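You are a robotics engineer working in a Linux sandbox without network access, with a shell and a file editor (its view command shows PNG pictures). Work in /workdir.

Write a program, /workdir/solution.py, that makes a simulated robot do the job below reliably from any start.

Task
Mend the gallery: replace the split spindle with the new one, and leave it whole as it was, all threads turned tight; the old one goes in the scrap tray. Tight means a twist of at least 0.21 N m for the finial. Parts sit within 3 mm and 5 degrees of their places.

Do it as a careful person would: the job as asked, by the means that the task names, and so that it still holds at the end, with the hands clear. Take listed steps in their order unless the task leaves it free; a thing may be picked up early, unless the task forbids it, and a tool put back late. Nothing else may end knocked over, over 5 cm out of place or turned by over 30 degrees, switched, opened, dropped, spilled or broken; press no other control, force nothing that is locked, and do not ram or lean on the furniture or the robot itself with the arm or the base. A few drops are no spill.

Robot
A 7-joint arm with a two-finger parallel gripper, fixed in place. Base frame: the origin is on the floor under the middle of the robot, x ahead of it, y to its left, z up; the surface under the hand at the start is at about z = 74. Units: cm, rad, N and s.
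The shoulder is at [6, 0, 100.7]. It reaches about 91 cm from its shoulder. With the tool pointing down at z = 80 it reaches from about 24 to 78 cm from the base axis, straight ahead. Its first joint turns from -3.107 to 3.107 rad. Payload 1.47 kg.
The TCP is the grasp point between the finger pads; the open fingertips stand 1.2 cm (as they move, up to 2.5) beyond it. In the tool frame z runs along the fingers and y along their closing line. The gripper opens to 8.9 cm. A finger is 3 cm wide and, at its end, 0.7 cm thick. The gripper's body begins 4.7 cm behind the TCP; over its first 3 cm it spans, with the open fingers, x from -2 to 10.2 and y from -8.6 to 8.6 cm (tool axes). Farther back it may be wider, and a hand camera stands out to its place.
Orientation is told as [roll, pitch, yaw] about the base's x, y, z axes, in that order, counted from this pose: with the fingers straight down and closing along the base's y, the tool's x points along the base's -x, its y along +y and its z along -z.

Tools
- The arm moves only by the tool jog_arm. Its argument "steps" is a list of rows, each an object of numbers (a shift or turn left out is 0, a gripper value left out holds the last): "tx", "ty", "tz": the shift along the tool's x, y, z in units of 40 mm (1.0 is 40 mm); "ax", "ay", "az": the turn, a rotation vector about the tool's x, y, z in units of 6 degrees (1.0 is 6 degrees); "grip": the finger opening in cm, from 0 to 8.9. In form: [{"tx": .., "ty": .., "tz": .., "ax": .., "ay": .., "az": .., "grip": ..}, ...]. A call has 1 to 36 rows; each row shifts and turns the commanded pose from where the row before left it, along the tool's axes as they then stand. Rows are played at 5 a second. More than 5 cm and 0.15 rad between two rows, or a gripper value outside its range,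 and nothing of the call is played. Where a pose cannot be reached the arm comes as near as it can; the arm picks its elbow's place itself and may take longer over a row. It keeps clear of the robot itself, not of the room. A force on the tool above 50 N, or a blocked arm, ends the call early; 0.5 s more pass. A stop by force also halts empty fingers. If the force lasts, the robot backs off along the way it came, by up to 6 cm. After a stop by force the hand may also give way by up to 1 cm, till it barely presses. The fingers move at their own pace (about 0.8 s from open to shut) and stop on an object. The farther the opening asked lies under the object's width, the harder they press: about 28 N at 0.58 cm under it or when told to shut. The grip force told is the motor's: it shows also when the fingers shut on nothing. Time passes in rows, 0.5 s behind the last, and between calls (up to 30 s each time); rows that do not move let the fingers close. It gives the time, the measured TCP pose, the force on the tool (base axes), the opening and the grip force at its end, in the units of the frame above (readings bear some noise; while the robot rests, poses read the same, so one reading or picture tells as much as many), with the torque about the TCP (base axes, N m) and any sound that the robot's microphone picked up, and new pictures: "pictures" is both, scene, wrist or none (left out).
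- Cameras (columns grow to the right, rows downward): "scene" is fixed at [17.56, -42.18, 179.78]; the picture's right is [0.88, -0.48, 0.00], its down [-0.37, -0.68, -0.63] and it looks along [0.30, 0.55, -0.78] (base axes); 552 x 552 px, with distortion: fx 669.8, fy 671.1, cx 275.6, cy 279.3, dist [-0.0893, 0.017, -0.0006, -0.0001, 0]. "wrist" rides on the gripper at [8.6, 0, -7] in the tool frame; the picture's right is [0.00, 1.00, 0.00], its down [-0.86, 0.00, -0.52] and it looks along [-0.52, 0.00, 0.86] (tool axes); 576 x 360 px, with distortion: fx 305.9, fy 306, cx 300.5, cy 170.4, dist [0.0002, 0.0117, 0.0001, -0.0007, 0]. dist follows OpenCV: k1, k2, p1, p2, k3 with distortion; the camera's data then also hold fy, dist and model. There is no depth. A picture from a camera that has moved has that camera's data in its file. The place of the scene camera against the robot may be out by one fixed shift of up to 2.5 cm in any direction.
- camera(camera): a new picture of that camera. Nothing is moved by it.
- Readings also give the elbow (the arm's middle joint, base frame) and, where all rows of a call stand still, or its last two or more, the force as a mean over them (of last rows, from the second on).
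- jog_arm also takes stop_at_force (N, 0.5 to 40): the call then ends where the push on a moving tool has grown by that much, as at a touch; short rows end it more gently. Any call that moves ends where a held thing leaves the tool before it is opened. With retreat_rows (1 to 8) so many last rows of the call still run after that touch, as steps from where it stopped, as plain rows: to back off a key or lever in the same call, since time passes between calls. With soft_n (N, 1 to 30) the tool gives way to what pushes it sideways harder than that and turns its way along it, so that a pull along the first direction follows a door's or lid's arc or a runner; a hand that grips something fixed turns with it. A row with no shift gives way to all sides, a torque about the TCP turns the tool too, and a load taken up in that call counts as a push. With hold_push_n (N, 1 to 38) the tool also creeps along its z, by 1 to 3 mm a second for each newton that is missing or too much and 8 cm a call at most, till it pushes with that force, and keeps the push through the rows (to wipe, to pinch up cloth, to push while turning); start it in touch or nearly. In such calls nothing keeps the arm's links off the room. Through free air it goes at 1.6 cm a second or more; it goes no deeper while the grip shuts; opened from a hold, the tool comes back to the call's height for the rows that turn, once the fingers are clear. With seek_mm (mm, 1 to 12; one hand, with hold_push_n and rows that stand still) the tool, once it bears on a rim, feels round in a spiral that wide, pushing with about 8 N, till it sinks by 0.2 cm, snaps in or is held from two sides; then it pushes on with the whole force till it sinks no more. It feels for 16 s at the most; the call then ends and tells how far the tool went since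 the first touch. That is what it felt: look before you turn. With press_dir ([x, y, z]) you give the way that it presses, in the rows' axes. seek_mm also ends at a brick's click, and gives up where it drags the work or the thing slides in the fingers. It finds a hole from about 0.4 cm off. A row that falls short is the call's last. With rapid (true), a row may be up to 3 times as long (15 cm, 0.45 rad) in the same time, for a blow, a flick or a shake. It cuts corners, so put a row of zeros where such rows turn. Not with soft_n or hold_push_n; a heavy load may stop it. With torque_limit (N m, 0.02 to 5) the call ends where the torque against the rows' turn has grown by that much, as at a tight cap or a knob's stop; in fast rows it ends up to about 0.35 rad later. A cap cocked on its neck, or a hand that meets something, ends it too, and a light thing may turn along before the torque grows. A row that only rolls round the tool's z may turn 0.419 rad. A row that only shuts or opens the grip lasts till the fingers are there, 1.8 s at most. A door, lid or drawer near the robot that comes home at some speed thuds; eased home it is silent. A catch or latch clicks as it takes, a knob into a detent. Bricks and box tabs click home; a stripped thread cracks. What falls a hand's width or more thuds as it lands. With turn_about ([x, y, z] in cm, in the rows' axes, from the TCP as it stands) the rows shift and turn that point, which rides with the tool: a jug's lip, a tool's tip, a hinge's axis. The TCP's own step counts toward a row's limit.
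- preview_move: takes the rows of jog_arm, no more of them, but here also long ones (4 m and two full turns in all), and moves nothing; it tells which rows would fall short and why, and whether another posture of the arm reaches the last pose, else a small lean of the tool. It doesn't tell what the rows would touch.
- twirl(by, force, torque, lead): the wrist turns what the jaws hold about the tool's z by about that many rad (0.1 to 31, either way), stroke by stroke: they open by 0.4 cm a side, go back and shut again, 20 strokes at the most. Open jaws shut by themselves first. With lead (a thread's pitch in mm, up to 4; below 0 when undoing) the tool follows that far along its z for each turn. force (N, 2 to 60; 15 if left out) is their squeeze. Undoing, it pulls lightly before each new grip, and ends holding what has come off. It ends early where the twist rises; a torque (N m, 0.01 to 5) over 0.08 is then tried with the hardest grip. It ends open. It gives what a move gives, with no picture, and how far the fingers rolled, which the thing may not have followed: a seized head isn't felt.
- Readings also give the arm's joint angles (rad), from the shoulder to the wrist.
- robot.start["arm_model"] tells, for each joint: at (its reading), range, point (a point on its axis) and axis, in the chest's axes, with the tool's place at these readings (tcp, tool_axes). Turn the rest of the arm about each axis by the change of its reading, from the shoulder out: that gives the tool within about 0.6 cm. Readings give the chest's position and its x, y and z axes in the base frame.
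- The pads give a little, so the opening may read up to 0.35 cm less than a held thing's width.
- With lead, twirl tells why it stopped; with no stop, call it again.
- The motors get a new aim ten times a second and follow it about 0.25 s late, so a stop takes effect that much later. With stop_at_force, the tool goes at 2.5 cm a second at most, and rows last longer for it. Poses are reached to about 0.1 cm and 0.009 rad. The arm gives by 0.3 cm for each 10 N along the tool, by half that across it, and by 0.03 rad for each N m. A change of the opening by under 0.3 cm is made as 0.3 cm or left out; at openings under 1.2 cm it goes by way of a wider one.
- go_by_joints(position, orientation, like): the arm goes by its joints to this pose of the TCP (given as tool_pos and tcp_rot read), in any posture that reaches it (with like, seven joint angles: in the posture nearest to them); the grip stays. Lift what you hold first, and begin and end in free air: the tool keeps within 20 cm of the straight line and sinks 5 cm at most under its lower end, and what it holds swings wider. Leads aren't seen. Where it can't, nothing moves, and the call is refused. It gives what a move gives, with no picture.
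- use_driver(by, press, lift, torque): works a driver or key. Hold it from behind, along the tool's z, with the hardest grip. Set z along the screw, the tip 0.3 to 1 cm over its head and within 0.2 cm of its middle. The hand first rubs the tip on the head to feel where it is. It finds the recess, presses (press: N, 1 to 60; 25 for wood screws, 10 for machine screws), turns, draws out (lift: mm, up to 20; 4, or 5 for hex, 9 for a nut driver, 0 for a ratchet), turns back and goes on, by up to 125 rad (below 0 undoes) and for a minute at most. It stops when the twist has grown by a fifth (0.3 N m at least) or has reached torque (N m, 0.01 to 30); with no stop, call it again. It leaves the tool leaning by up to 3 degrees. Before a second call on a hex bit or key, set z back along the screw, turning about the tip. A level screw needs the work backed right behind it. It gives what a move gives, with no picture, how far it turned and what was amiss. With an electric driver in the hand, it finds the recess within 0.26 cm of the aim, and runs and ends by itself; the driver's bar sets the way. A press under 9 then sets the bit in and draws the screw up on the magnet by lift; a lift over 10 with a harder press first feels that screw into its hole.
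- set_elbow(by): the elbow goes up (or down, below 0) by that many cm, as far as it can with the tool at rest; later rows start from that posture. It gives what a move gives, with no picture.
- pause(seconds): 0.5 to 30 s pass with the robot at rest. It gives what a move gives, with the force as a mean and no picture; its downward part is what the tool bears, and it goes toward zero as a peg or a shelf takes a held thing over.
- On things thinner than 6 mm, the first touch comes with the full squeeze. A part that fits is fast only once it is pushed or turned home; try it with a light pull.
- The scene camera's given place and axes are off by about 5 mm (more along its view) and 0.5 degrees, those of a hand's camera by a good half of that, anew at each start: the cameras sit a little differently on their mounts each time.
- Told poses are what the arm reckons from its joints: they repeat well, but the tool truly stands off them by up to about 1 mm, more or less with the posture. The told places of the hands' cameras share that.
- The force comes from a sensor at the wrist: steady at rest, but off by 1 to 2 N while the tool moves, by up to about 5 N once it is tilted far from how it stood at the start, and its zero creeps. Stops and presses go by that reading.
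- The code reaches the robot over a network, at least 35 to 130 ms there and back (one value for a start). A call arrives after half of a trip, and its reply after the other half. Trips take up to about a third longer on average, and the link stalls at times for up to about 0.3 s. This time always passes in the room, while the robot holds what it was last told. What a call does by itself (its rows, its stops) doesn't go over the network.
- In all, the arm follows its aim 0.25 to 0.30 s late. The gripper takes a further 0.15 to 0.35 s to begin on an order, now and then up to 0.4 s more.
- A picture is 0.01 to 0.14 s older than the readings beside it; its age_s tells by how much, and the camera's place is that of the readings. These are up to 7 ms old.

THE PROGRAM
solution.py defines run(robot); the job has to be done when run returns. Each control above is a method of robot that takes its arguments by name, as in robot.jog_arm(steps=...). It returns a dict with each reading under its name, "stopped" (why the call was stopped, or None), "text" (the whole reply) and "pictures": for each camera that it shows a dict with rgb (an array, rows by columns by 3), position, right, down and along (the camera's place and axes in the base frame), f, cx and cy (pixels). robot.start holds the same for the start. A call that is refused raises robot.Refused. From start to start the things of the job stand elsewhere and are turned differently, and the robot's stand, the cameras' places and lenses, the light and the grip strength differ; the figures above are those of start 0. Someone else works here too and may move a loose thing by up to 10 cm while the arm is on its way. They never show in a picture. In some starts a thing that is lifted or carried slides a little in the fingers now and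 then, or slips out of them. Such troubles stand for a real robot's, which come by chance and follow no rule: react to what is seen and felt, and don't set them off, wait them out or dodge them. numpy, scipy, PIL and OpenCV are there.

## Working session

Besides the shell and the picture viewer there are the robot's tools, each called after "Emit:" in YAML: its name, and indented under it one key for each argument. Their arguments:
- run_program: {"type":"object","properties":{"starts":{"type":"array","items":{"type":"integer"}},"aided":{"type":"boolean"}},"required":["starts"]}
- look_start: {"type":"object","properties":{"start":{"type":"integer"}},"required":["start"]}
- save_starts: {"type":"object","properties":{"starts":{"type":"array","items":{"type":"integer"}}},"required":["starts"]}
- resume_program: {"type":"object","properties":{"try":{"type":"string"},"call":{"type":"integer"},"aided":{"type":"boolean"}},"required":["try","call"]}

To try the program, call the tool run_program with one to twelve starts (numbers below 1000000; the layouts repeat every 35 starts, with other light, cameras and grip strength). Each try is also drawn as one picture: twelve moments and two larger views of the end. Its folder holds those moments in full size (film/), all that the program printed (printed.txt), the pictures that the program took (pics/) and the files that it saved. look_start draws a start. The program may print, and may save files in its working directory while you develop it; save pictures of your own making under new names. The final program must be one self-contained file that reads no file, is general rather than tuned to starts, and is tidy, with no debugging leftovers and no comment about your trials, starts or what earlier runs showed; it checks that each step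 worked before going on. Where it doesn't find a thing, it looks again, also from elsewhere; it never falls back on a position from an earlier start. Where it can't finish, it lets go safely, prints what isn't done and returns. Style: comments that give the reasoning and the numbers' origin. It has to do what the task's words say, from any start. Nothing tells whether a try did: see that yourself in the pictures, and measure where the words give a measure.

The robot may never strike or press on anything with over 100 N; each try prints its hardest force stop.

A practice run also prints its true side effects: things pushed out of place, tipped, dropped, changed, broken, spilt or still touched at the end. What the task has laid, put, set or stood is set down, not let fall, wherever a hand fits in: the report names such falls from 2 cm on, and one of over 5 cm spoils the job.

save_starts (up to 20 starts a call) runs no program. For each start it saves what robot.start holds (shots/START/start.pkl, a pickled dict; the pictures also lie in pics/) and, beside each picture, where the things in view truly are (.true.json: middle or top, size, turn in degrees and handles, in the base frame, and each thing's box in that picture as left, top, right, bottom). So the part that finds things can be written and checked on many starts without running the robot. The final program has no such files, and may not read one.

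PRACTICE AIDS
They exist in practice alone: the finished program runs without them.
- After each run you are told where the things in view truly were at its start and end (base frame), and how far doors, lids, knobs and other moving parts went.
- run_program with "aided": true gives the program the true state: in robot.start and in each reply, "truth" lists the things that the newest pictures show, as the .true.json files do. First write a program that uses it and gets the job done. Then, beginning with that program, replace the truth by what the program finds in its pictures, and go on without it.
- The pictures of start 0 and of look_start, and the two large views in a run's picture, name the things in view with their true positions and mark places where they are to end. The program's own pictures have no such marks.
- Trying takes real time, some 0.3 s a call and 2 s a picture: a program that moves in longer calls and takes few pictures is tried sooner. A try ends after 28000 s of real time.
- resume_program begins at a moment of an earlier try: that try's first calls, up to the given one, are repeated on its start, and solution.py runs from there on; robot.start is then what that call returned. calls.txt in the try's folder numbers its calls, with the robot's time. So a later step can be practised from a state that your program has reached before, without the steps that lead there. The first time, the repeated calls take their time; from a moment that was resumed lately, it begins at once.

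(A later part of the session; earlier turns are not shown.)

```bash
cd /workdir/dev; cat src/f_job.py
```

```text
# ---------------------------------------------------------------- the job

OVER_PLANK = 2.65     # TCP over a plank's underside: the fingertips end 0.2 above that
TIGHT = 0.21          # N m, as the task asks
SWINGS = np.array([0, 0.4, -0.4, 0.8, -0.8, 1.2, -1.2, 1.6, -1.6, 2.1, -2.1, 2.5, -2.5])   # azimuths to try

# Offsets (along the hand's azimuth, across it) at which to try a socket, the likeliest first. One try
# covers 0.2 by 0.4 cm, and a spindle can tip in the fingers only along the azimuth.
AROUND = sorted([(0.15 * i, 0) for i in range(-7, 8)] + [(0.15 * i, y) for i in range(-2, 3) for y in (-0.3, 0.3)],
                key=lambda offset: abs(offset[0]) + 2 * abs(offset[1]))


def finial_grasp(foot, azimuth, lean):
    """The deeper the grip, the more twist it passes on; the fingertips keep 0.3 over the finial's foot."""
    return hand_at(foot + BALL * UP, azimuth, lean, TIPS + 1.5 * np.tan(lean) - (BALL - 0.3) / np.cos(lean))


class Thread:
    """The hand at work on a finial, with a count of the turns that the finial stands off its seat.
    Beyond the reach of an upright hand, a leaning one swings round the stud in shorter strokes."""

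    def __init__(self, worker, finial, turns):
        self.worker, self.arm, self.seat, self.turns = worker, worker.arm, worker.bench.seat(finial), turns
        self.middle = self.arm.outward(self.seat.p)
        for lean, half in ((0, 2.5), (20, 1.1), (24, 1.05), (28, 1.0), (32, 0.8), (36, 0.6)):
            self.lean, self.least, self.most = rad(lean), self.middle - half, self.middle + half
            if all(self.arm.reaches(self.hand(azimuth, 0) + rise * UP)
                   for azimuth in (self.least, self.middle, self.most) for rise in (0, 3.5)):
                return
        raise Stuck("a finial is out of the arm's reach")

    @property
    def azimuth(self):
        return self.middle + wrap(hand_angles(self.arm.aim)[0] - self.middle)

    def hand(self, azimuth, turns=None):
        rise = PITCH * np.clip(self.turns if turns is None else turns, 0, THREAD_TURNS)
        return finial_grasp(self.seat.p + rise * UP, azimuth, self.lean)

    def swing(self, end, step=None, **options):
        """Swing the hand to this azimuth, along the thread if it grips; False if it was stopped."""
        start, step = self.azimuth, step or (0.13 if self.lean else 0.4)   # just under the limits for a row
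        rate = (self.arm.opening == 0) / (2 * np.pi)
        azimuths = np.linspace(start, end, max(int(np.ceil(abs(end - start) / step)), 1) + 1)
        poses = [self.hand(a, self.turns + rate * (a - start)) for a in azimuths]
        # Only a pure roll may be that long, so a hand that is off the thread first gets a row back to it.
        on_thread = distance(self.arm.aim.p, poses[0].p) < 0.03 and distance(self.arm.aim.R, poses[0].R) < 0.001
        free = self.arm.follow(poses[1:] if on_thread else poses, **options)
        self.turns += rate * (self.azimuth - start)
        return free

    def open_to(self, azimuth):
        self.arm.grip(FINIAL_WIDTH + 1)
        self.swing(azimuth)

    def shut(self):
        self.arm.grip(0)
        self.worker.check_grip()

    def tighten(self):
        """Turn till the pads slip, which they do at about 0.3 N m, and give the twist then measured. It
        swells and falls as they ride over the finial's twelve facets; the finial has borne the peak."""
        turns = self.turns
        for shift in (0.17, 0.34):   # a third of a facet each, for a fresh bite
            self.open_to(self.most - shift)
            self.shut()
            self.swing(self.most - 1.0, 0.1)
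        self.open_to(self.most)
        zero = np.mean([self.arm.rest()[1][2] for _ in range(3)])
        self.shut()
        twists = [0, 0]   # the second highest counts, so that no single reading decides
        while sorted(twists)[-2] < 0.28 and self.azimuth > self.most - 1.1:   # two facets
            self.swing(self.azimuth - 0.025)
            twists.append(self.arm.reading["moment"][2] - zero)
        self.turns = turns - 0.4
        return sorted(twists)[-2]


class Job(Worker):
    """The steps. Each one can be begun again from whatever state a Mishap has left."""

    # -- finding the gallery

    @property
    def across(self):
        """The azimuth across the gallery, away from the robot."""
        return self.bench.gallery.yaw + np.pi / 2

    @property
    def along(self):
        """The azimuth along the gallery, the way that is nearer to outward."""
        gallery = self.bench.gallery
        return gallery.yaw + np.pi * (gallery.R[:, 0] @ heading(self.arm.outward(gallery.p)) < 0)

    def first_views(self):
        """The start's pictures, then views from high up all round."""
        yield from (View(self.robot.start["pictures"][camera], np.zeros(6)) for camera in ("wrist", "scene"))
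        for azimuth in (0, 0.6, -0.6, 1.2, -1.2):
            self.arm.move(hand_at(self.arm.shoulder * [1, 1, 0] + 48 * heading(azimuth) + 114 * UP,
                                  azimuth, LOOK_DOWN))
            yield self.picture()

    def gallery_guesses(self, view, centre, radius):
        capping = Rest((34.8, 4.0, FINIAL_SEAT), np.pi)
        for _, pose in likely_places(view, DARK_WOOD, capping, centre, radius, count=2):
            away = pose.R[:, 1] @ heading(self.arm.outward(pose.p)) > 0
            yield pose if away else pose @ Pose(R=turn(UP * np.pi))

    def find_gallery(self):
        """A part of the gallery fits anywhere along it, so only a look aimed right at it counts."""
        bench, pieces = self.bench, self.bench.assembly()
        for first in self.first_views():
            for guess in self.gallery_guesses(first, np.array([30.0, 0, 74.0]), 90):   # the table is at about 74
                for _ in range(3):
                    view = self.look_at(guess @ (0, -5, 0), 44, guess.yaw + np.pi / 2)
                    poses = [fit([(view, pieces)], pose, ANY_HEIGHT, WOOD, reach=1.5)
                             for pose in self.gallery_guesses(view, guess.p, 35)]
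                    scores = [view.agreement(pieces, pose, WOOD) or 0 for pose in poses]
                    if max(scores, default=0) < 0.5:
                        break
                    aimed, guess = guess, poses[int(np.argmax(scores))]
                    if distance(aimed.p, guess.p) < 6 and distance(aimed.R, guess.R) < 0.2:
                        bench.set_gallery(guess)
                        bench.chart(view)
                        return view
        raise Stuck("the gallery is not to be seen")

    def survey(self):
        """Measure the gallery from several sides. The same fit finds how the wrist camera really sits
        on the hand, as its error turns with the hand while the gallery stays put."""
        bench = self.bench
        self.mount[:] = 0
        self.rise()
        self.arm.unwind()
        views = [self.find_gallery()]
        for place, span, swing, lean in (((24, -4, 0), 38, 0, 31), ((-22, -2, 0), 38, 0, 38), ((0, -1, 9), 24, 0, 31),
                                         ((6, 0, 9), 24, 90, 0), ((-6, 0, 9), 24, -90, 0)):
            views.append(self.look_at(bench.gallery @ place, span, self.across + rad(swing), rad(lean)))
        sights = [(view, bench.assembly()) for view in views]
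        bench.set_gallery(fit(sights, bench.gallery, ANY_HEIGHT, WOOD, calibrate=True))
        if np.median([view.agreement(pieces, bench.gallery, WOOD) or 0 for view, pieces in sights]) < 0.75:
            raise Mishap("the gallery does not look as expected")
        # Pictures from above give the height to some 0.5 cm only, so it is felt on the capping.
        touch = hand_at(bench.gallery @ (0, 0, FINIAL_SEAT), self.along, beyond=TIPS)
        self.go(touch + 2 * UP, 0)
        height = self.sink(touch, 2, past=1.2)
        felt = self.arm.reading["stopped"]
        self.arm.move(touch + 2 * UP)
        if not felt or height > 1.2:
            raise Mishap("the gallery is not where it was seen")
        bench.set_gallery(fit(sights, bench.gallery + height * UP, ON_TABLE, WOOD, calibrate=True))
        for thing in (bench.tray, bench.block):
            if not any([self.spot(view, thing, bench.gallery.p, 55) for view in views[:3]]):
                self.find(thing)

    # -- taking parts off

    def parking_places(self, thing):
        """Places on bare table in front of the gallery, the best first, that leave room for parts to come."""
        bench, booked = self.bench, []
        # Wished place and margin. The planks lie in two lanes with finger room between them; what
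        # could roll keeps well away from the table's edge.
        wishes = {bench.rail: ((6, -10.5, 0), (1.5, 3)), bench.capping: ((6, -18, 0), (1.5, 3)),
                  bench.finials[0]: ((29, -11, 0), (4, 5.5)), bench.finials[1]: ((-17, -11, 0), (4, 5.5))}
        wishes.setdefault(thing, ((-20, -12, 0), (6, 6)))
        for other, (wish, margin) in wishes.items():
            if other is thing or other in bench.fitted:
                places = bench.free_places(other, margin, booked)
                off_wish = np.linalg.norm((bench.gallery.inv() @ places - wish) * [1, 1.5, 1], axis=1)
                # Within 60 cm of the shoulder's axis the hand can take a thing at any lean.
                too_far = np.maximum(np.linalg.norm((places - self.arm.shoulder)[:, :2], axis=1) - 60, 0)
                places = places[np.argsort(off_wish + (1 if other in bench.planks else 4) * too_far)]
                if other is thing:
                    return places[:200]
                booked += [(other, Pose(place, bench.gallery.R)) for place in places[:1]]

    def park(self):
        """Set the held thing down: upright if it can stand and the hand can do that, else on its side
        and across the line from the robot, where the hand can lean in over either end."""
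        thing, outward = self.held, self.arm.outward
        places = self.parking_places(thing)
        if thing in self.bench.planks:
            hands = (self.hand_for(place, self.along) for place in places)
        else:
            hands = (hand for place in places for hand in self.hands_to_lay(place, outward(place) + rad([90, -90])))
        if thing in self.bench.finials and abs(self.hold.R[1, 2]) < 0.1:   # not if it is held aslant
            hands = itertools.chain((self.hand_for(place, azimuth)
                                     for place in places for azimuth in outward(place) + SWINGS), hands)
        gap = max(self.arm.gap, thing.width) + 2
        hand = next((hand for hand in hands if self.fits([hand + 0.1 * UP, self.over(hand)], gap)), None)
        if hand is None:
            raise Mishap(f"there is no room to put the {thing.name} down")
        self.go(self.over(hand))
        self.set_down(hand)

    def grasps_aslant(self, thing):
        """Grasps of a lying part by its middle from all sides, the narrowest hold and least lean first.
        Leaning adds reach, but beyond 58 degrees the box at the hand's back comes close to the table."""
        middle = thing.pose @ thing.middle
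        ways = [heading(azimuth) for azimuth in self.arm.outward(middle) + 0.6 * SWINGS]
        return sorted((grasp for short in (0, 0.6, -0.6) for way in ways   # a pad covers 1 cm either way
                       for grasp in self.grasps_lying(middle - short * way, -way, range(2, 59, 8))),
                      key=thing.width_for)

    def pick_up(self, thing, grasps, height):
        """Take a finial or a spindle. Where it has rolled too far off or against something for these
        grasps, it is first taken any way round and laid down in front of the gallery."""
        try:
            self.take(thing, grasps)
        except NoRoom:
            if thing.upright:
                raise
            self.take(thing, lambda: self.grasps_aslant(thing))
            self.lift(1.5)
            self.park()
            self.take(thing, grasps)
        self.lift(height)

    def unscrew(self, finial):
        """Ends with the finial in the fingers, clear of its stud."""
        thread = Thread(self, finial, 0.0)
        self.take(finial, lambda: [thread.hand(thread.least)])
        while thread.turns < 2 * THREAD_TURNS:
            thread.swing(thread.most)
            if thread.turns > THREAD_TURNS + 0.2 and self.lift(1.8, force=5):
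                return
            thread.open_to(thread.least)
            thread.shut()
        self.let_go()
        raise Stuck("a finial does not come off its stud")

    def pick_up_plank(self, plank):
        """A plank balances only when held by its middle. Where the fingers have no room there, as close
        to the gallery, or where it stands on its edge, it is first drawn clear."""
        def grasps():
            point = plank.pose @ plank.middle + (OVER_PLANK - PLANK / 2) * UP
            azimuths = sorted(plank.pose.yaw + rad([0, 180]), key=lambda azimuth: abs(wrap(azimuth - self.along)))
            return [hand_at(point, azimuth) for azimuth in azimuths]

        def take():
            self.take(plank, lambda: grasps() if plank.upright else [])

        try:
            take()
        except NoRoom:
            if plank in self.bench.fitted:
                raise
            self.drag(plank, grasps())
            take()
        self.lift(STUD_TOP + 0.8 - self.bench.seats[plank].p[2] if plank in self.bench.fitted else 1.5)

    def remove(self, thing):
        if thing in self.bench.fitted:
            (self.pick_up_plank if thing in self.bench.planks else self.unscrew)(thing)
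            self.park()
        else:
            self.find(thing)

    # -- spindles

    def pick_out_split(self):
        """The split spindle is the weathered, grey one."""
        bench = self.bench
        view = self.look_at(bench.gallery @ (0, -1, 5), 26, self.across, rad(15))
        axis = [[(0, 0, z) for z in np.linspace(3, 7, 12)]]
        greys = [view.at(view.mask(GREY), spindle.pose @ axis).mean() for spindle in bench.spindles]
        if max(greys) < 0.4:
            raise Mishap("no spindle looks split")
        split = bench.split = bench.spindles[int(np.argmax(greys))]
        split.name, split.colour, split.width, split.rests = "split spindle", GREY, 1.56, bench.spare.rests
        bench.seats[bench.spare] = bench.seats[split]

    def pick_up_spindle(self, spindle, leans, leans_lying):
        def grasps():
            collar = spindle.pose @ (0, 0, COLLAR)
            if not spindle.upright:
                return self.grasps_lying(collar, spindle.pose.R[:, 2], leans_lying)
            azimuths = self.arm.outward(collar) + SWINGS[:5] if spindle.holder else [self.across]
            return (hand_at(collar, azimuth, rad(lean)) for lean in leans for azimuth in azimuths)

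        self.pick_up(spindle, grasps, 2.6)   # its foot stands 1.6 deep

    def scrapped(self):
        """Find the tray, and tell whether the split spindle lies in it. That covers some 9 cm2."""
        view = self.find(self.bench.tray)
        x, y = np.mgrid[-5:5:0.25, -7:7:0.25]
        grey = view.at(view.mask(GREY), self.bench.tray.pose @ np.dstack([x, y, np.full(x.shape, 1.2)]))
        return not self.held and grey.sum() * 0.25 ** 2 > 3

    def scrap(self):
        bench, tray = self.bench, self.bench.tray
        if not bench.split:
            self.pick_out_split()
        if not self.scrapped() or bench.split in bench.fitted:
            if not self.held:   # taken leaning back, it can be laid nearly flat
                self.pick_up_spindle(bench.split, (-14, -7, 0, 10, 20), (5, -5, 30, -30, 46))
            hands = self.hands_to_lay(tray.pose @ (0, 0, TRAY_FLOOR), tray.pose.yaw + rad([90, -90, 0, 180]))
            hand = next((hand for hand in hands
                         if self.fits([hand + 0.4 * UP, self.over(hand)], 3.2, bench.split)), None)
            if hand is None:
                raise Mishap("the hand cannot get into the scrap tray")
            self.go(self.over(hand))
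            if not self.stays(tray):
                raise Mishap("the scrap tray is not where it was")
            self.set_down(hand)
            if not self.scrapped():
                raise Mishap("the split spindle does not lie in the scrap tray")
        bench.split.pose = None

    def sound(self, rim, force):
        """The pose at which the held thing meets the rim of its seat, put right for a slide in the
        fingers: the height is felt 0.8 cm to the side, where it cannot go in. That also levels a plank."""
        aside = rim + 0.8 * rim.R[:, 1]
        self.go(self.over(aside, 2.5))
        slid = self.sink(aside, force, past=1.5)
        felt = self.arm.reading["stopped"]
        self.arm.move(aside + (slid + 0.4 if felt else 3) * UP, step=0.5)
        if not felt:
            raise Mishap(f"the {self.held.name} does not meet its seat")
        return rim + slid * UP

    def work_in(self, rim, path, force, depth):
        """From over the rim follow the path, given as shifts from it. If the held thing has then entered,
        it has been drawn to its true place and goes straight down. Gives its height over the seat."""
        self.arm.settle(rim + 0.4 * UP)
        self.arm.follow([rim + shift for shift in path], stop_at_force=force)
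        self.check_grip()
        x, y, z = self.arm.pose.p - rim.p
        return self.sink(rim + (x, y, -depth), 6) if z < path[-1][2] / 2 else depth + z

    def fit_spare(self):
        """The socket takes the spindle only from 0.1 cm off, so it comes down swaying from side to side.
        Swaying along the azimuth as well would tip it in the fingers."""
        arm, spare, depth = self.arm, self.bench.spare, BASE_TOP - SPINDLE_SEAT
        self.pick_up_spindle(spare, range(0, 60, 3), (-38, -32, 5, -5))
        hands = (self.hand_for(self.bench.seat(spare).p, azimuth) for azimuth in self.across + SWINGS[:7] / 2)
        hand = next((hand for hand in hands if self.fits([hand, hand + 3 * UP], 3.2, spare)), None)
        if hand is None:
            raise Mishap("the new spindle has to be gripped another way")
        rim, azimuth = self.sound(hand + depth * UP, 3), hand_angles(hand)[0]
        sway = [0.17 * np.sin(angle) * rim.R[:, 1] + (0.05 - 0.025 * angle) * UP
                for angle in rad(np.arange(1, 33) * 45)] + [-0.7 * UP]
        for x, y in AROUND:
            place = rim + x * heading(azimuth) + y * rim.R[:, 1]
            height = self.work_in(place, sway, 7, depth)
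            if height < depth - 0.5:
                self.let_go()
                if height > 0.2:   # it was askew in the fingers; now it stands, and can be taken straight
                    raise Mishap("the new spindle jams in its socket")
                return
            arm.move(place + 0.4 * UP, step=0.5)
        self.lift(2.5)
        raise Mishap("the new spindle does not go into its socket")

    # -- putting parts on

    def put_on(self, plank):
        """The holes take the studs only from 0.1 cm off, so the plank is stirred in small circles as it
        comes down on them. That finds both from 0.3 cm off, before one end can sink alone."""
        arm, bench = self.arm, self.bench
        depth = STUD_TOP - bench.seats[plank].p[2]
        circles = [0.17 * heading(angle) - 0.02 * angle * UP for angle in rad(np.arange(1, 31) * 36)] + [-0.6 * UP]
        self.pick_up_plank(plank)
        for offset in (0, 0.4, -0.4):
            rim = self.sound(self.hand_for(bench.seat(plank) @ (offset, 0, depth), self.along), 6)
            if self.work_in(rim, circles, 14, depth) < 0.3:
                return self.let_go()
            self.lift(rim.p[2] + 2.5 - arm.aim.p[2])
        raise Mishap(f"the {plank.name} does not go onto the studs")

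    def screw_on(self, finial):
        arm, thread = self.arm, Thread(self, finial, THREAD_TURNS)
        depth = STUD_TOP - FINIAL_SEAT - THREAD_TURNS * PITCH   # how far it slips on before the thread begins

        def grasps():
            if not finial.upright:
                return self.grasps_lying(finial.pose @ (0, 0, BALL), finial.pose.R[:, 2], (52, 46, -35, -28, 5, -5))
            return (finial_grasp(finial.pose.p, azimuth, lean) for lean in (thread.lean, *rad([0, 20, 35, 50]))
                    for azimuth in arm.outward(finial.pose.p) + SWINGS)

        if finial in self.bench.fitted:   # only from the thread's start can the turns be counted
            self.unscrew(finial)
        else:
            self.pick_up(finial, grasps, 1.5)
        if abs(self.held_lean() - thread.lean) > 0.1:
            raise Mishap("the finial has to be gripped another way")
        for offset in (0, 0.6, -0.6):   # the seek finds the stud from 0.4 cm off
            top = thread.seat.p + (STUD_TOP - FINIAL_SEAT) * UP + offset * heading(thread.most)
            rim = self.sound(self.hand_for(top, thread.most), 3)
            arm.settle(rim + 0.4 * UP)
            if self.sink(rim + -depth * UP, 3) > depth / 2:
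                arm.seek()
            if arm.pose.p[2] < rim.p[2] - depth / 2:
                break
            self.lift(rim.p[2] + 2.5 - arm.aim.p[2])
        else:
            raise Mishap("the finial does not go onto its stud")
        self.bench.leave(finial, thread.seat)
        arm.grip(FINIAL_WIDTH + 1.8)   # that lets it stand straight on the stud
        arm.settle(thread.hand(thread.most))
        while thread.turns > -3:
            thread.open_to(thread.most)
            thread.shut()
            free = thread.swing(thread.least, torque_limit=0.15)
            if thread.turns < (-0.05 if free else 0.3) and thread.tighten() > TIGHT + 0.02:   # the reading's noise
                return self.let_go()
        self.let_go()
        raise Mishap("the finial does not get tight")

    def inspect(self):
        """A last look from the front, which also leaves the hand well clear."""
        bench = self.bench
        view = self.look_at(bench.gallery @ (0, 0, 6), 32, self.across, rad(55))
        if (view.agreement(CAPPING, bench.capping.pose, WOOD, bench.known(bench.capping)) or 0) < 0.7:
            raise Mishap("the capping is not seen in its place")
        # The tray or the block may stand behind a finial, so its colour tells; that holds on two thirds of it.
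        for finial in bench.finials:
            top = view.cover([finial]) & ~view.cover([bench.capping])
            if (view.mask(DARK_WOOD) & top).sum() <= top.sum() / 3:
                raise Mishap("a finial is not seen in its place")

    # -- the whole

    def attempt(self, step, *things):
        """Do a step; after a Mishap put down what is held, look again and begin the step anew."""
        for count in range(7):
            try:
                if self.held in self.bench.fitted:
                    self.let_go()
                if self.held and (self.held is not self.bench.split or count > 3):
                    self.park()
                if count > 1 and not self.held:
                    self.review()
                return step(*things)
            except (Mishap, self.robot.Refused) as mishap:
                reason = str(mishap)
                print(f"Mishap: {reason}.")
                if isinstance(mishap, NotSeen):
                    for thing in things:   # it may have fallen onto its studs; the next grip there will tell
                        self.bench.leave(thing, self.bench.seat(thing))
        raise Stuck(reason)

    def withdraw(self):
        """Put down what is held, for want of a better place right below, and rise."""
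        with contextlib.suppress(Mishap, self.robot.Refused):
            if self.held:
                self.park()
        with contextlib.suppress(Mishap, self.robot.Refused):
            if self.held:
                self.sink(Pose(self.bench.on_table(self.arm.aim.p), self.arm.aim.R), 3)
                self.let_go()
        self.rise()

    def do(self):
        bench = self.bench
        steps = [("find the gallery", self.survey),
                 *[(f"take off the {name}", self.remove, thing) for name, thing in (
                     ("first finial", bench.finials[0]), ("second finial", bench.finials[1]),
                     ("capping", bench.capping), ("top rail", bench.rail))],
                 ("put the split spindle in the scrap tray", self.scrap),
                 ("fit the new spindle", self.fit_spare),
                 ("put on the top rail", self.put_on, bench.rail),
                 ("put on the capping", self.put_on, bench.capping),
                 ("screw on the first finial", self.screw_on, bench.finials[0]),
                 ("screw on the second finial", self.screw_on, bench.finials[1]),
                 ("see the gallery whole", self.inspect)]
        for index, (name, step, *things) in enumerate(steps):
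            try:
                self.attempt(step, *things)
            except Stuck as reason:
                self.withdraw()
                # A split spindle that is out but not in the tray is no reason to leave the gallery in pieces.
                goes_on = step == self.scrap and bench.split and bench.split not in bench.fitted
                undone = [name] if goes_on else [later[0] for later in steps[index:]]
                print(f"Not done, as {reason}: {'; '.join(undone)}.")
                if not goes_on:
                    return


def run(robot):
    Job(robot).do()
```

```bash
cd /workdir/dev; cat src/a_geom.py src/c_arm.py
```

```text
"""Mend the gallery: swap its split spindle for the new one and put it together again.

Two finials screw on studs and hold down a capping and a top rail; the rail holds five spindles in
the base. So the order is: finials off, capping off, rail off, old spindle into the tray, new one in,
and back again. Things are found by fitting their outlines to the wrist camera's pictures, every loose
thing is looked at again just before it is taken, and each step is checked by touch and by sight.

Units are cm, rad, N and N m. Heights within a thing count from its foot.
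"""
import contextlib
import functools
import itertools

import cv2
import numpy as np
from scipy.spatial.transform import Rotation

UP = np.array([0.0, 0.0, 1.0])
rad = np.radians


class Stuck(Exception):
    """The job cannot go on."""


class Mishap(Exception):
    """A step went wrong in a way that looking again and trying again can mend."""


class NotSeen(Mishap):
    """A loose thing was not found anywhere on the table."""


class NoRoom(Mishap):
    """No grasp of a thing is clear of its neighbours."""


# ---------------------------------------------------------------- geometry

class Pose:
    """A place p and axes R; pose @ x carries another pose, or points, out of this frame."""

    def __init__(self, p=(0, 0, 0), R=np.eye(3)):
        self.p, self.R = np.array(p, float), R

    def __matmul__(self, other):
        if isinstance(other, Pose):
            return Pose(self @ other.p, self.R @ other.R)
        return np.asarray(other, float) @ self.R.T + self.p

    def __add__(self, shift):
        return Pose(self.p + shift, self.R)

    def inv(self):
        return Pose(-self.R.T @ self.p, self.R.T)

    @property
    def yaw(self):
        return bearing(self.R[:, 0])


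def turn(vector):
    return Rotation.from_rotvec(vector).as_matrix()


def turn_of(R):
    return Rotation.from_matrix(R).as_rotvec()


def heading(angle):
    return np.array([np.cos(angle), np.sin(angle), 0.0])


def bearing(vector):
    return np.arctan2(vector[1], vector[0])


def wrap(angle):
    return (angle + np.pi) % (2 * np.pi) - np.pi


def distance(a, b):
    return np.linalg.norm(np.subtract(a, b))


def box(length, width, low, high, x=0.0, y=0.0):
    """A box as convex pieces. Long ones are cut up, since an end may lie behind the camera."""
    cuts = np.linspace(x - length / 2, x + length / 2, 2 + int(length // 12))
    return [np.array(list(itertools.product(ends, (y - width / 2, y + width / 2), (low, high))))
            for ends in zip(cuts, cuts[1:])]


def turned(*rings, x=0.0):
    """One convex piece of lathe work, from its (height, radius) rings."""
    angles = np.linspace(0, 2 * np.pi, 24, endpoint=False)
    return [np.array([(x + r * np.cos(a), r * np.sin(a), z) for z, r in rings for a in angles])]


# ---------------------------------------------------------------- the parts
# Sizes were measured in the wrist camera's pictures. The gallery's frame lies on the table under
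# its middle, with x along it and y pointing away from the robot.

STUD_X, STUD_TOP = 15.0, 11.0
SOCKET_XS = (-10.0, -5.0, 0.0, 5.0, 10.0)
SPINDLE_SEAT, BASE_TOP, RAIL_SEAT, CAPPING_SEAT, FINIAL_SEAT = 0.6, 2.2, 7.4, 8.6, 9.8
SPARE_SEAT = 0.8                 # of the new spindle in its block
PLANK = 1.2                      # thickness of rail and capping
BALL, FINIAL_WIDTH = 2.5, 2.73   # height and width of the finial's widest part
COLLAR = 6.7                     # height of the spindle's upper collar, where it is gripped
PITCH, THREAD_TURNS = 0.1, 6.0   # M6; turns from the thread's start to the seat

BASE = box(35.6, 7.2, 0, BASE_TOP) + [
    piece for side in (-1, 1) for piece in
    box(4.6, 4.4, 0, 3.1, side * 18.25)                        # clamp
    + box(2.4, 2.4, BASE_TOP, RAIL_SEAT, side * STUD_X)        # post
    + turned((RAIL_SEAT, 0.3), (STUD_TOP, 0.3), x=side * STUD_X)]
RAIL = box(33.6, 3.0, 0, PLANK)
CAPPING = box(34.8, 4.0, 0, PLANK)
FINIAL = (turned((0, 1.18), (0.35, 1.18), (0.75, 0.85)) + turned((0.75, 0.85), (1.05, 0.85))
          + turned((1.05, 0.85), (1.3, 1.3), (2.0, 1.41), (2.5, 1.41), (3.1, 1.25), (3.6, 0.85), (3.95, 0.1)))
SPINDLE = (turned((0, 0.3), (0.15, 0.4), (1.6, 0.4)) + turned((1.6, 0.78), (2.3, 0.78))
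           + turned((2.3, 0.6), (3.1, 0.82), (3.5, 0.88), (4.1, 0.82), (5.6, 0.55))
           + turned((5.6, 0.62), (6.1, 0.78), (6.8, 0.78)) + turned((6.8, 0.42), (7.3, 0.42), (7.8, 0.22)))
BLOCK = box(6.0, 6.0, 0, 2.4)
TRAY_FLOOR = 0.4
TRAY = box(10.6, 14.6, 0, TRAY_FLOOR) + [
    piece for side in (-1, 1) for piece in
    box(0.3, 14.2, 0, 3.5, x=side * 5.3) + box(10.2, 0.3, 0, 3.5, y=side * 7.3)]

# Colours, as bounds (least red, least blue, most blue) on log(R/G) and log(B/G) less the table's
# own values, which takes out the light and the camera's cast. Measured: dark wood (0.57, -0.07),
# oak (0.48, -0.25), tray (0.41, -0.88), the weathered spindle (0.25, 0.15).
WOOD = (0.32, -0.55, 0.15)
DARK_WOOD = (0.42, -0.16, 0.12)
YELLOW = (0.25, -9.0, -0.5)
GREY = (0.15, 0.04, 0.35)


class Thing:
    """A rigid part: its shape and colour, the ways it can rest, and where it was last seen."""

    def __init__(self, name, pieces, colour=WOOD, width=None, rests=()):
        self.name, self.pieces, self.colour, self.width, self.rests = name, pieces, colour, width, rests
        self.pose = None
        self.holder = None   # the loose thing that it stands in

    @property
    def middle(self):
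        corners = np.vstack(self.pieces)
        return (corners.min(0) + corners.max(0)) / 2

    @property
    def upright(self):
        return self.pose.R[2, 2] > np.cos(rad(20))

    def width_for(self, hand):
        """Its width between the fingers of this hand, which is greater where they take it aslant."""
        points = np.vstack(self.pieces)
        return self.width + round(np.ptp(points @ self.pose.R.T @ hand.R[:, 1]) - np.ptp(points[:, 1]), 1)


class Rest:
    """A way to rest on the table: a patch (length, width, height) of the thing's colour as seen from
    above, the thing's pose under that patch's middle, and the turn after which it looks the same."""

    def __init__(self, patch, period, pose=Pose()):
        self.patch, self.period, self.pose = patch, period, pose


def flat_or_on_edge(length, width):
    """The rests of a plank. Its holes go right through, so either face may be up."""
    return [Rest((length, width, PLANK), np.pi),
            Rest((length, PLANK + 0.4, width), np.pi, Pose((0, PLANK / 2, width / 2), turn([np.pi / 2, 0, 0])))]


def lying(length, width, foot_radius, slope):
    """The rest of a turned part on its side, its axis rising by slope from the foot."""
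    pose = Pose((-length / 2, 0, foot_radius), turn([0, np.pi / 2 - slope, 0]))
    return Rest((length, width, foot_radius), 2 * np.pi, pose)


# ---------------------------------------------------------------- the arm
# The fingers always close along a level line, so a pose of the hand is a place, an azimuth (where
# its camera side faces) and a lean (of the fingers from straight down toward that azimuth).

FINGERS_DOWN = np.diag([-1.0, 1.0, -1.0])   # the tool's axes at roll = pitch = yaw = 0
CAMERA, CAMERA_ALONG = np.array([8.6, 0, -7.0]), np.array([-0.52, 0, 0.854])   # in the tool's frame
LOOK_DOWN = rad(31)   # the lean at which the camera looks straight down
OPEN = 8.9
TIPS = 2.45           # how far the tips of nearly shut fingers stand beyond the TCP


def hand_axes(azimuth, lean):
    z = heading(azimuth) * np.sin(lean) - UP * np.cos(lean)
    x = heading(azimuth) * np.cos(lean) + UP * np.sin(lean)
    return np.column_stack([x, np.cross(z, x), z])


def hand_at(point, azimuth, lean=0.0, beyond=0.0):
    """The pose that has this point so far beyond the TCP."""
    R = hand_axes(azimuth, lean)
    return Pose(point - beyond * R[:, 2], R)


def hand_angles(pose):
    return bearing(pose.R[:, 1]) + np.pi / 2, np.arctan2(pose.R[2, 0], -pose.R[2, 2])


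@functools.lru_cache
def hand_points(gap):
    """Points that fill the hand with its fingers this far open, in the tool's frame."""
    half = gap / 2
    blocks = [((-2.6, 2.6), (-half - 4.2, half + 4.2), (-7.7, -4.7)),   # body and finger links
              ((-3.8, 3.8), (-3.8, 3.8), (-16, -7.7)),                  # wrist
              ((-6.3, -3.8), (-3, 3), (-13.5, -8)),                     # box at its back
              ((3, 11), (-2.5, 2.5), (-10.5, -6.3))]                    # camera
    for thick, span in ((0.8, (0.3, TIPS)), (1.3, (-2, 0.3)), (2.2, (-4.7, -2.8))):   # fingers, from the tip
        blocks += [((-1.5, 1.5), (side * half, side * (half + thick)), span) for side in (-1, 1)]
    return np.array([point for block in blocks for point in itertools.product(
        *[np.linspace(a, b, 2 + int(abs(b - a) / 1.5)) for a, b in block])])


class Arm:
    """Moves the hand. Rows count from the pose last commanded, so that pose is kept in aim."""

    LEAST_STRETCH, MOST_STRETCH = 20.0, 63.6   # shoulder to wrist; the links give 64.9 at most

    def __init__(self, robot):
        self.robot, self.reading = robot, robot.start
        self.shoulder = np.add(robot.start["chest position"],
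                               np.array(robot.start["arm_model"]["point"][1]) @ robot.start["chest axes"])
        self.aim = self.pose
        self.opening = self.gap

    @property
    def pose(self):
        return Pose(self.reading["tool_pos"],
                    Rotation.from_euler("xyz", self.reading["tcp_rot"]).as_matrix() @ FINGERS_DOWN)

    @property
    def gap(self):
        return self.reading["finger_gap"]

    @property
    def wound_up(self):
        """Near a stretched-out shoulder or wrist the arm may turn joint 3 or 5 half round. It stays
        that way, and then the joints beside them run out of range."""
        return np.abs(self.reading["joint angles"])[[2, 4]].max() > 1.6

    def outward(self, point):
        return bearing(point - self.shoulder)

    def twist(self, pose):
        """How far the last joint stands from its middle; it ends at 3.05 rad either way."""
        return wrap(hand_angles(pose)[0] - self.outward(pose.p))

    def stretch(self, pose):
        # By the arm's model the wrist lies 24.67 behind the TCP and 7.6 off the tool's axis.
        back = pose.p - 24.67 * pose.R[:, 2] - self.shoulder
        along = back @ pose.R[:, 2]
        return np.hypot(along, distance(back, along * pose.R[:, 2]) - 7.6)

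    def reaches(self, pose):
        most_twist = 2.62 if abs(hand_angles(pose)[1]) < rad(8) else 1.9
        return self.LEAST_STRETCH < self.stretch(pose) <= self.MOST_STRETCH and abs(self.twist(pose)) < most_twist

    def drawn_in(self, pose):
        """The pose, brought as far toward the shoulder as the arm's length asks."""
        for _ in range(60):
            if self.stretch(pose) <= self.MOST_STRETCH:
                break
            pose = pose + -0.3 * heading(self.outward(pose.p))
        return pose

    def line(self, start, end, step):
        """Poses along a straight line, turning the way that keeps the last joint off its ends."""
        (azimuth, lean), end_lean = hand_angles(start), hand_angles(end)[1]
        swing = self.twist(end) - self.twist(start) + wrap(self.outward(end.p) - self.outward(start.p))
        count = max(1, distance(start.p, end.p) / step, np.hypot(swing, end_lean - lean) / 0.13)
        return [hand_at(start.p + s * (end.p - start.p), azimuth + s * swing, lean + s * (end_lean - lean))
                for s in np.linspace(0, 1, int(np.ceil(count)) + 1)[1:]]

    def follow(self, poses, grip=None, **options):
        """Play one row for each pose; False if the call was stopped on the way."""
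        for first in range(0, len(poses), 36):
            rows, path = [], [self.aim]
            for pose in poses[first:first + 36]:
                # The robot rounds each row; rounding it here lets the next row make up for that.
                change = path[-1].inv() @ pose
                shift, spin = np.round(change.p, 2), np.round(turn_of(change.R), 4)
                rows.append(dict(zip(("tx", "ty", "tz", "ax", "ay", "az"),
                                     np.r_[shift / 4, spin / rad(6)].tolist())))
                path.append(path[-1] @ Pose(shift, turn(spin)))
            if grip is not None:
                rows[0]["grip"] = self.opening = float(grip)
            self.reading = self.robot.jog_arm(steps=rows, pictures="none", **options)
            self.aim = path[-1]
            if self.reading["stopped"]:
                self.aim = self.nearest(path) if options else self.pose
                return False
            if self.miss(self.aim) > 1.0:   # a row fell short
                self.aim = self.pose
                return False
        return True

    def miss(self, pose):
        """How far the hand is from this pose, a turn counting as at a lever of 15 cm."""
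        off = self.pose.inv() @ pose
        return np.linalg.norm(off.p) + 15 * np.linalg.norm(turn_of(off.R))

    def nearest(self, path):
        """After a stop that was asked for, the command lies on the path, as far along as the hand got."""
        k = int(np.argmin([self.miss(pose) for pose in path]))
        close = path[max(k - 1, 0):k + 2]
        return min((a @ Pose(s * (a.inv() @ b).p, turn(s * turn_of(a.R.T @ b.R)))
                    for a, b in zip(close, close[1:]) for s in np.linspace(0, 1, 41)), key=self.miss)

    def move(self, goal, step=3.0, **options):
        return self.follow(self.line(self.aim, goal, step), **options)

    def grip(self, opening):
        if not self.follow([self.aim], grip=opening):   # a stop halts the fingers too
            self.follow([self.aim], grip=opening)

    def rest(self):
        """Stand still for a moment; gives the mean force and moment."""
        self.follow([self.aim] * 3)
        return np.array(self.reading["ft_force"]), np.array(self.reading["moment"])

    def settle(self, goal):
        """In free air, go to the goal and take out what the hand stands off it (up to 0.1 cm)."""
        self.move(goal)
        for _ in range(2):
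            self.rest()
            if self.miss(goal) < 0.07:
                break
            self.aim = self.pose
            self.follow([goal])

    def seek(self):
        """Press down and feel round till the held thing sinks onto a pin. The command may be left
        on the spiral, up to 0.7 cm from the hand, so the next fine move has to settle."""
        self.reading = self.robot.jog_arm(steps=[{}, {}], hold_push_n=5, seek_mm=5,
                                          press_dir=(-UP @ self.aim.R).tolist(), pictures="none")
        self.aim = self.pose

    def unwind(self):
        """Turn the hand on the spot to face outward, elbow up and the last joint in its middle."""
        pose = self.drawn_in(hand_at(self.pose.p, self.outward(self.pose.p)))
        try:
            self.reading = self.robot.go_by_joints(
                position=pose.p.tolist(),
                orientation=Rotation.from_matrix(pose.R @ FINGERS_DOWN).as_euler("xyz").tolist(),
                like=[float(self.outward(pose.p)), 0.3, 0, 1.6, 0, 1.2, 0])
            self.aim = pose
        except self.robot.Refused:
            self.aim = self.pose
            self.move(pose)
```

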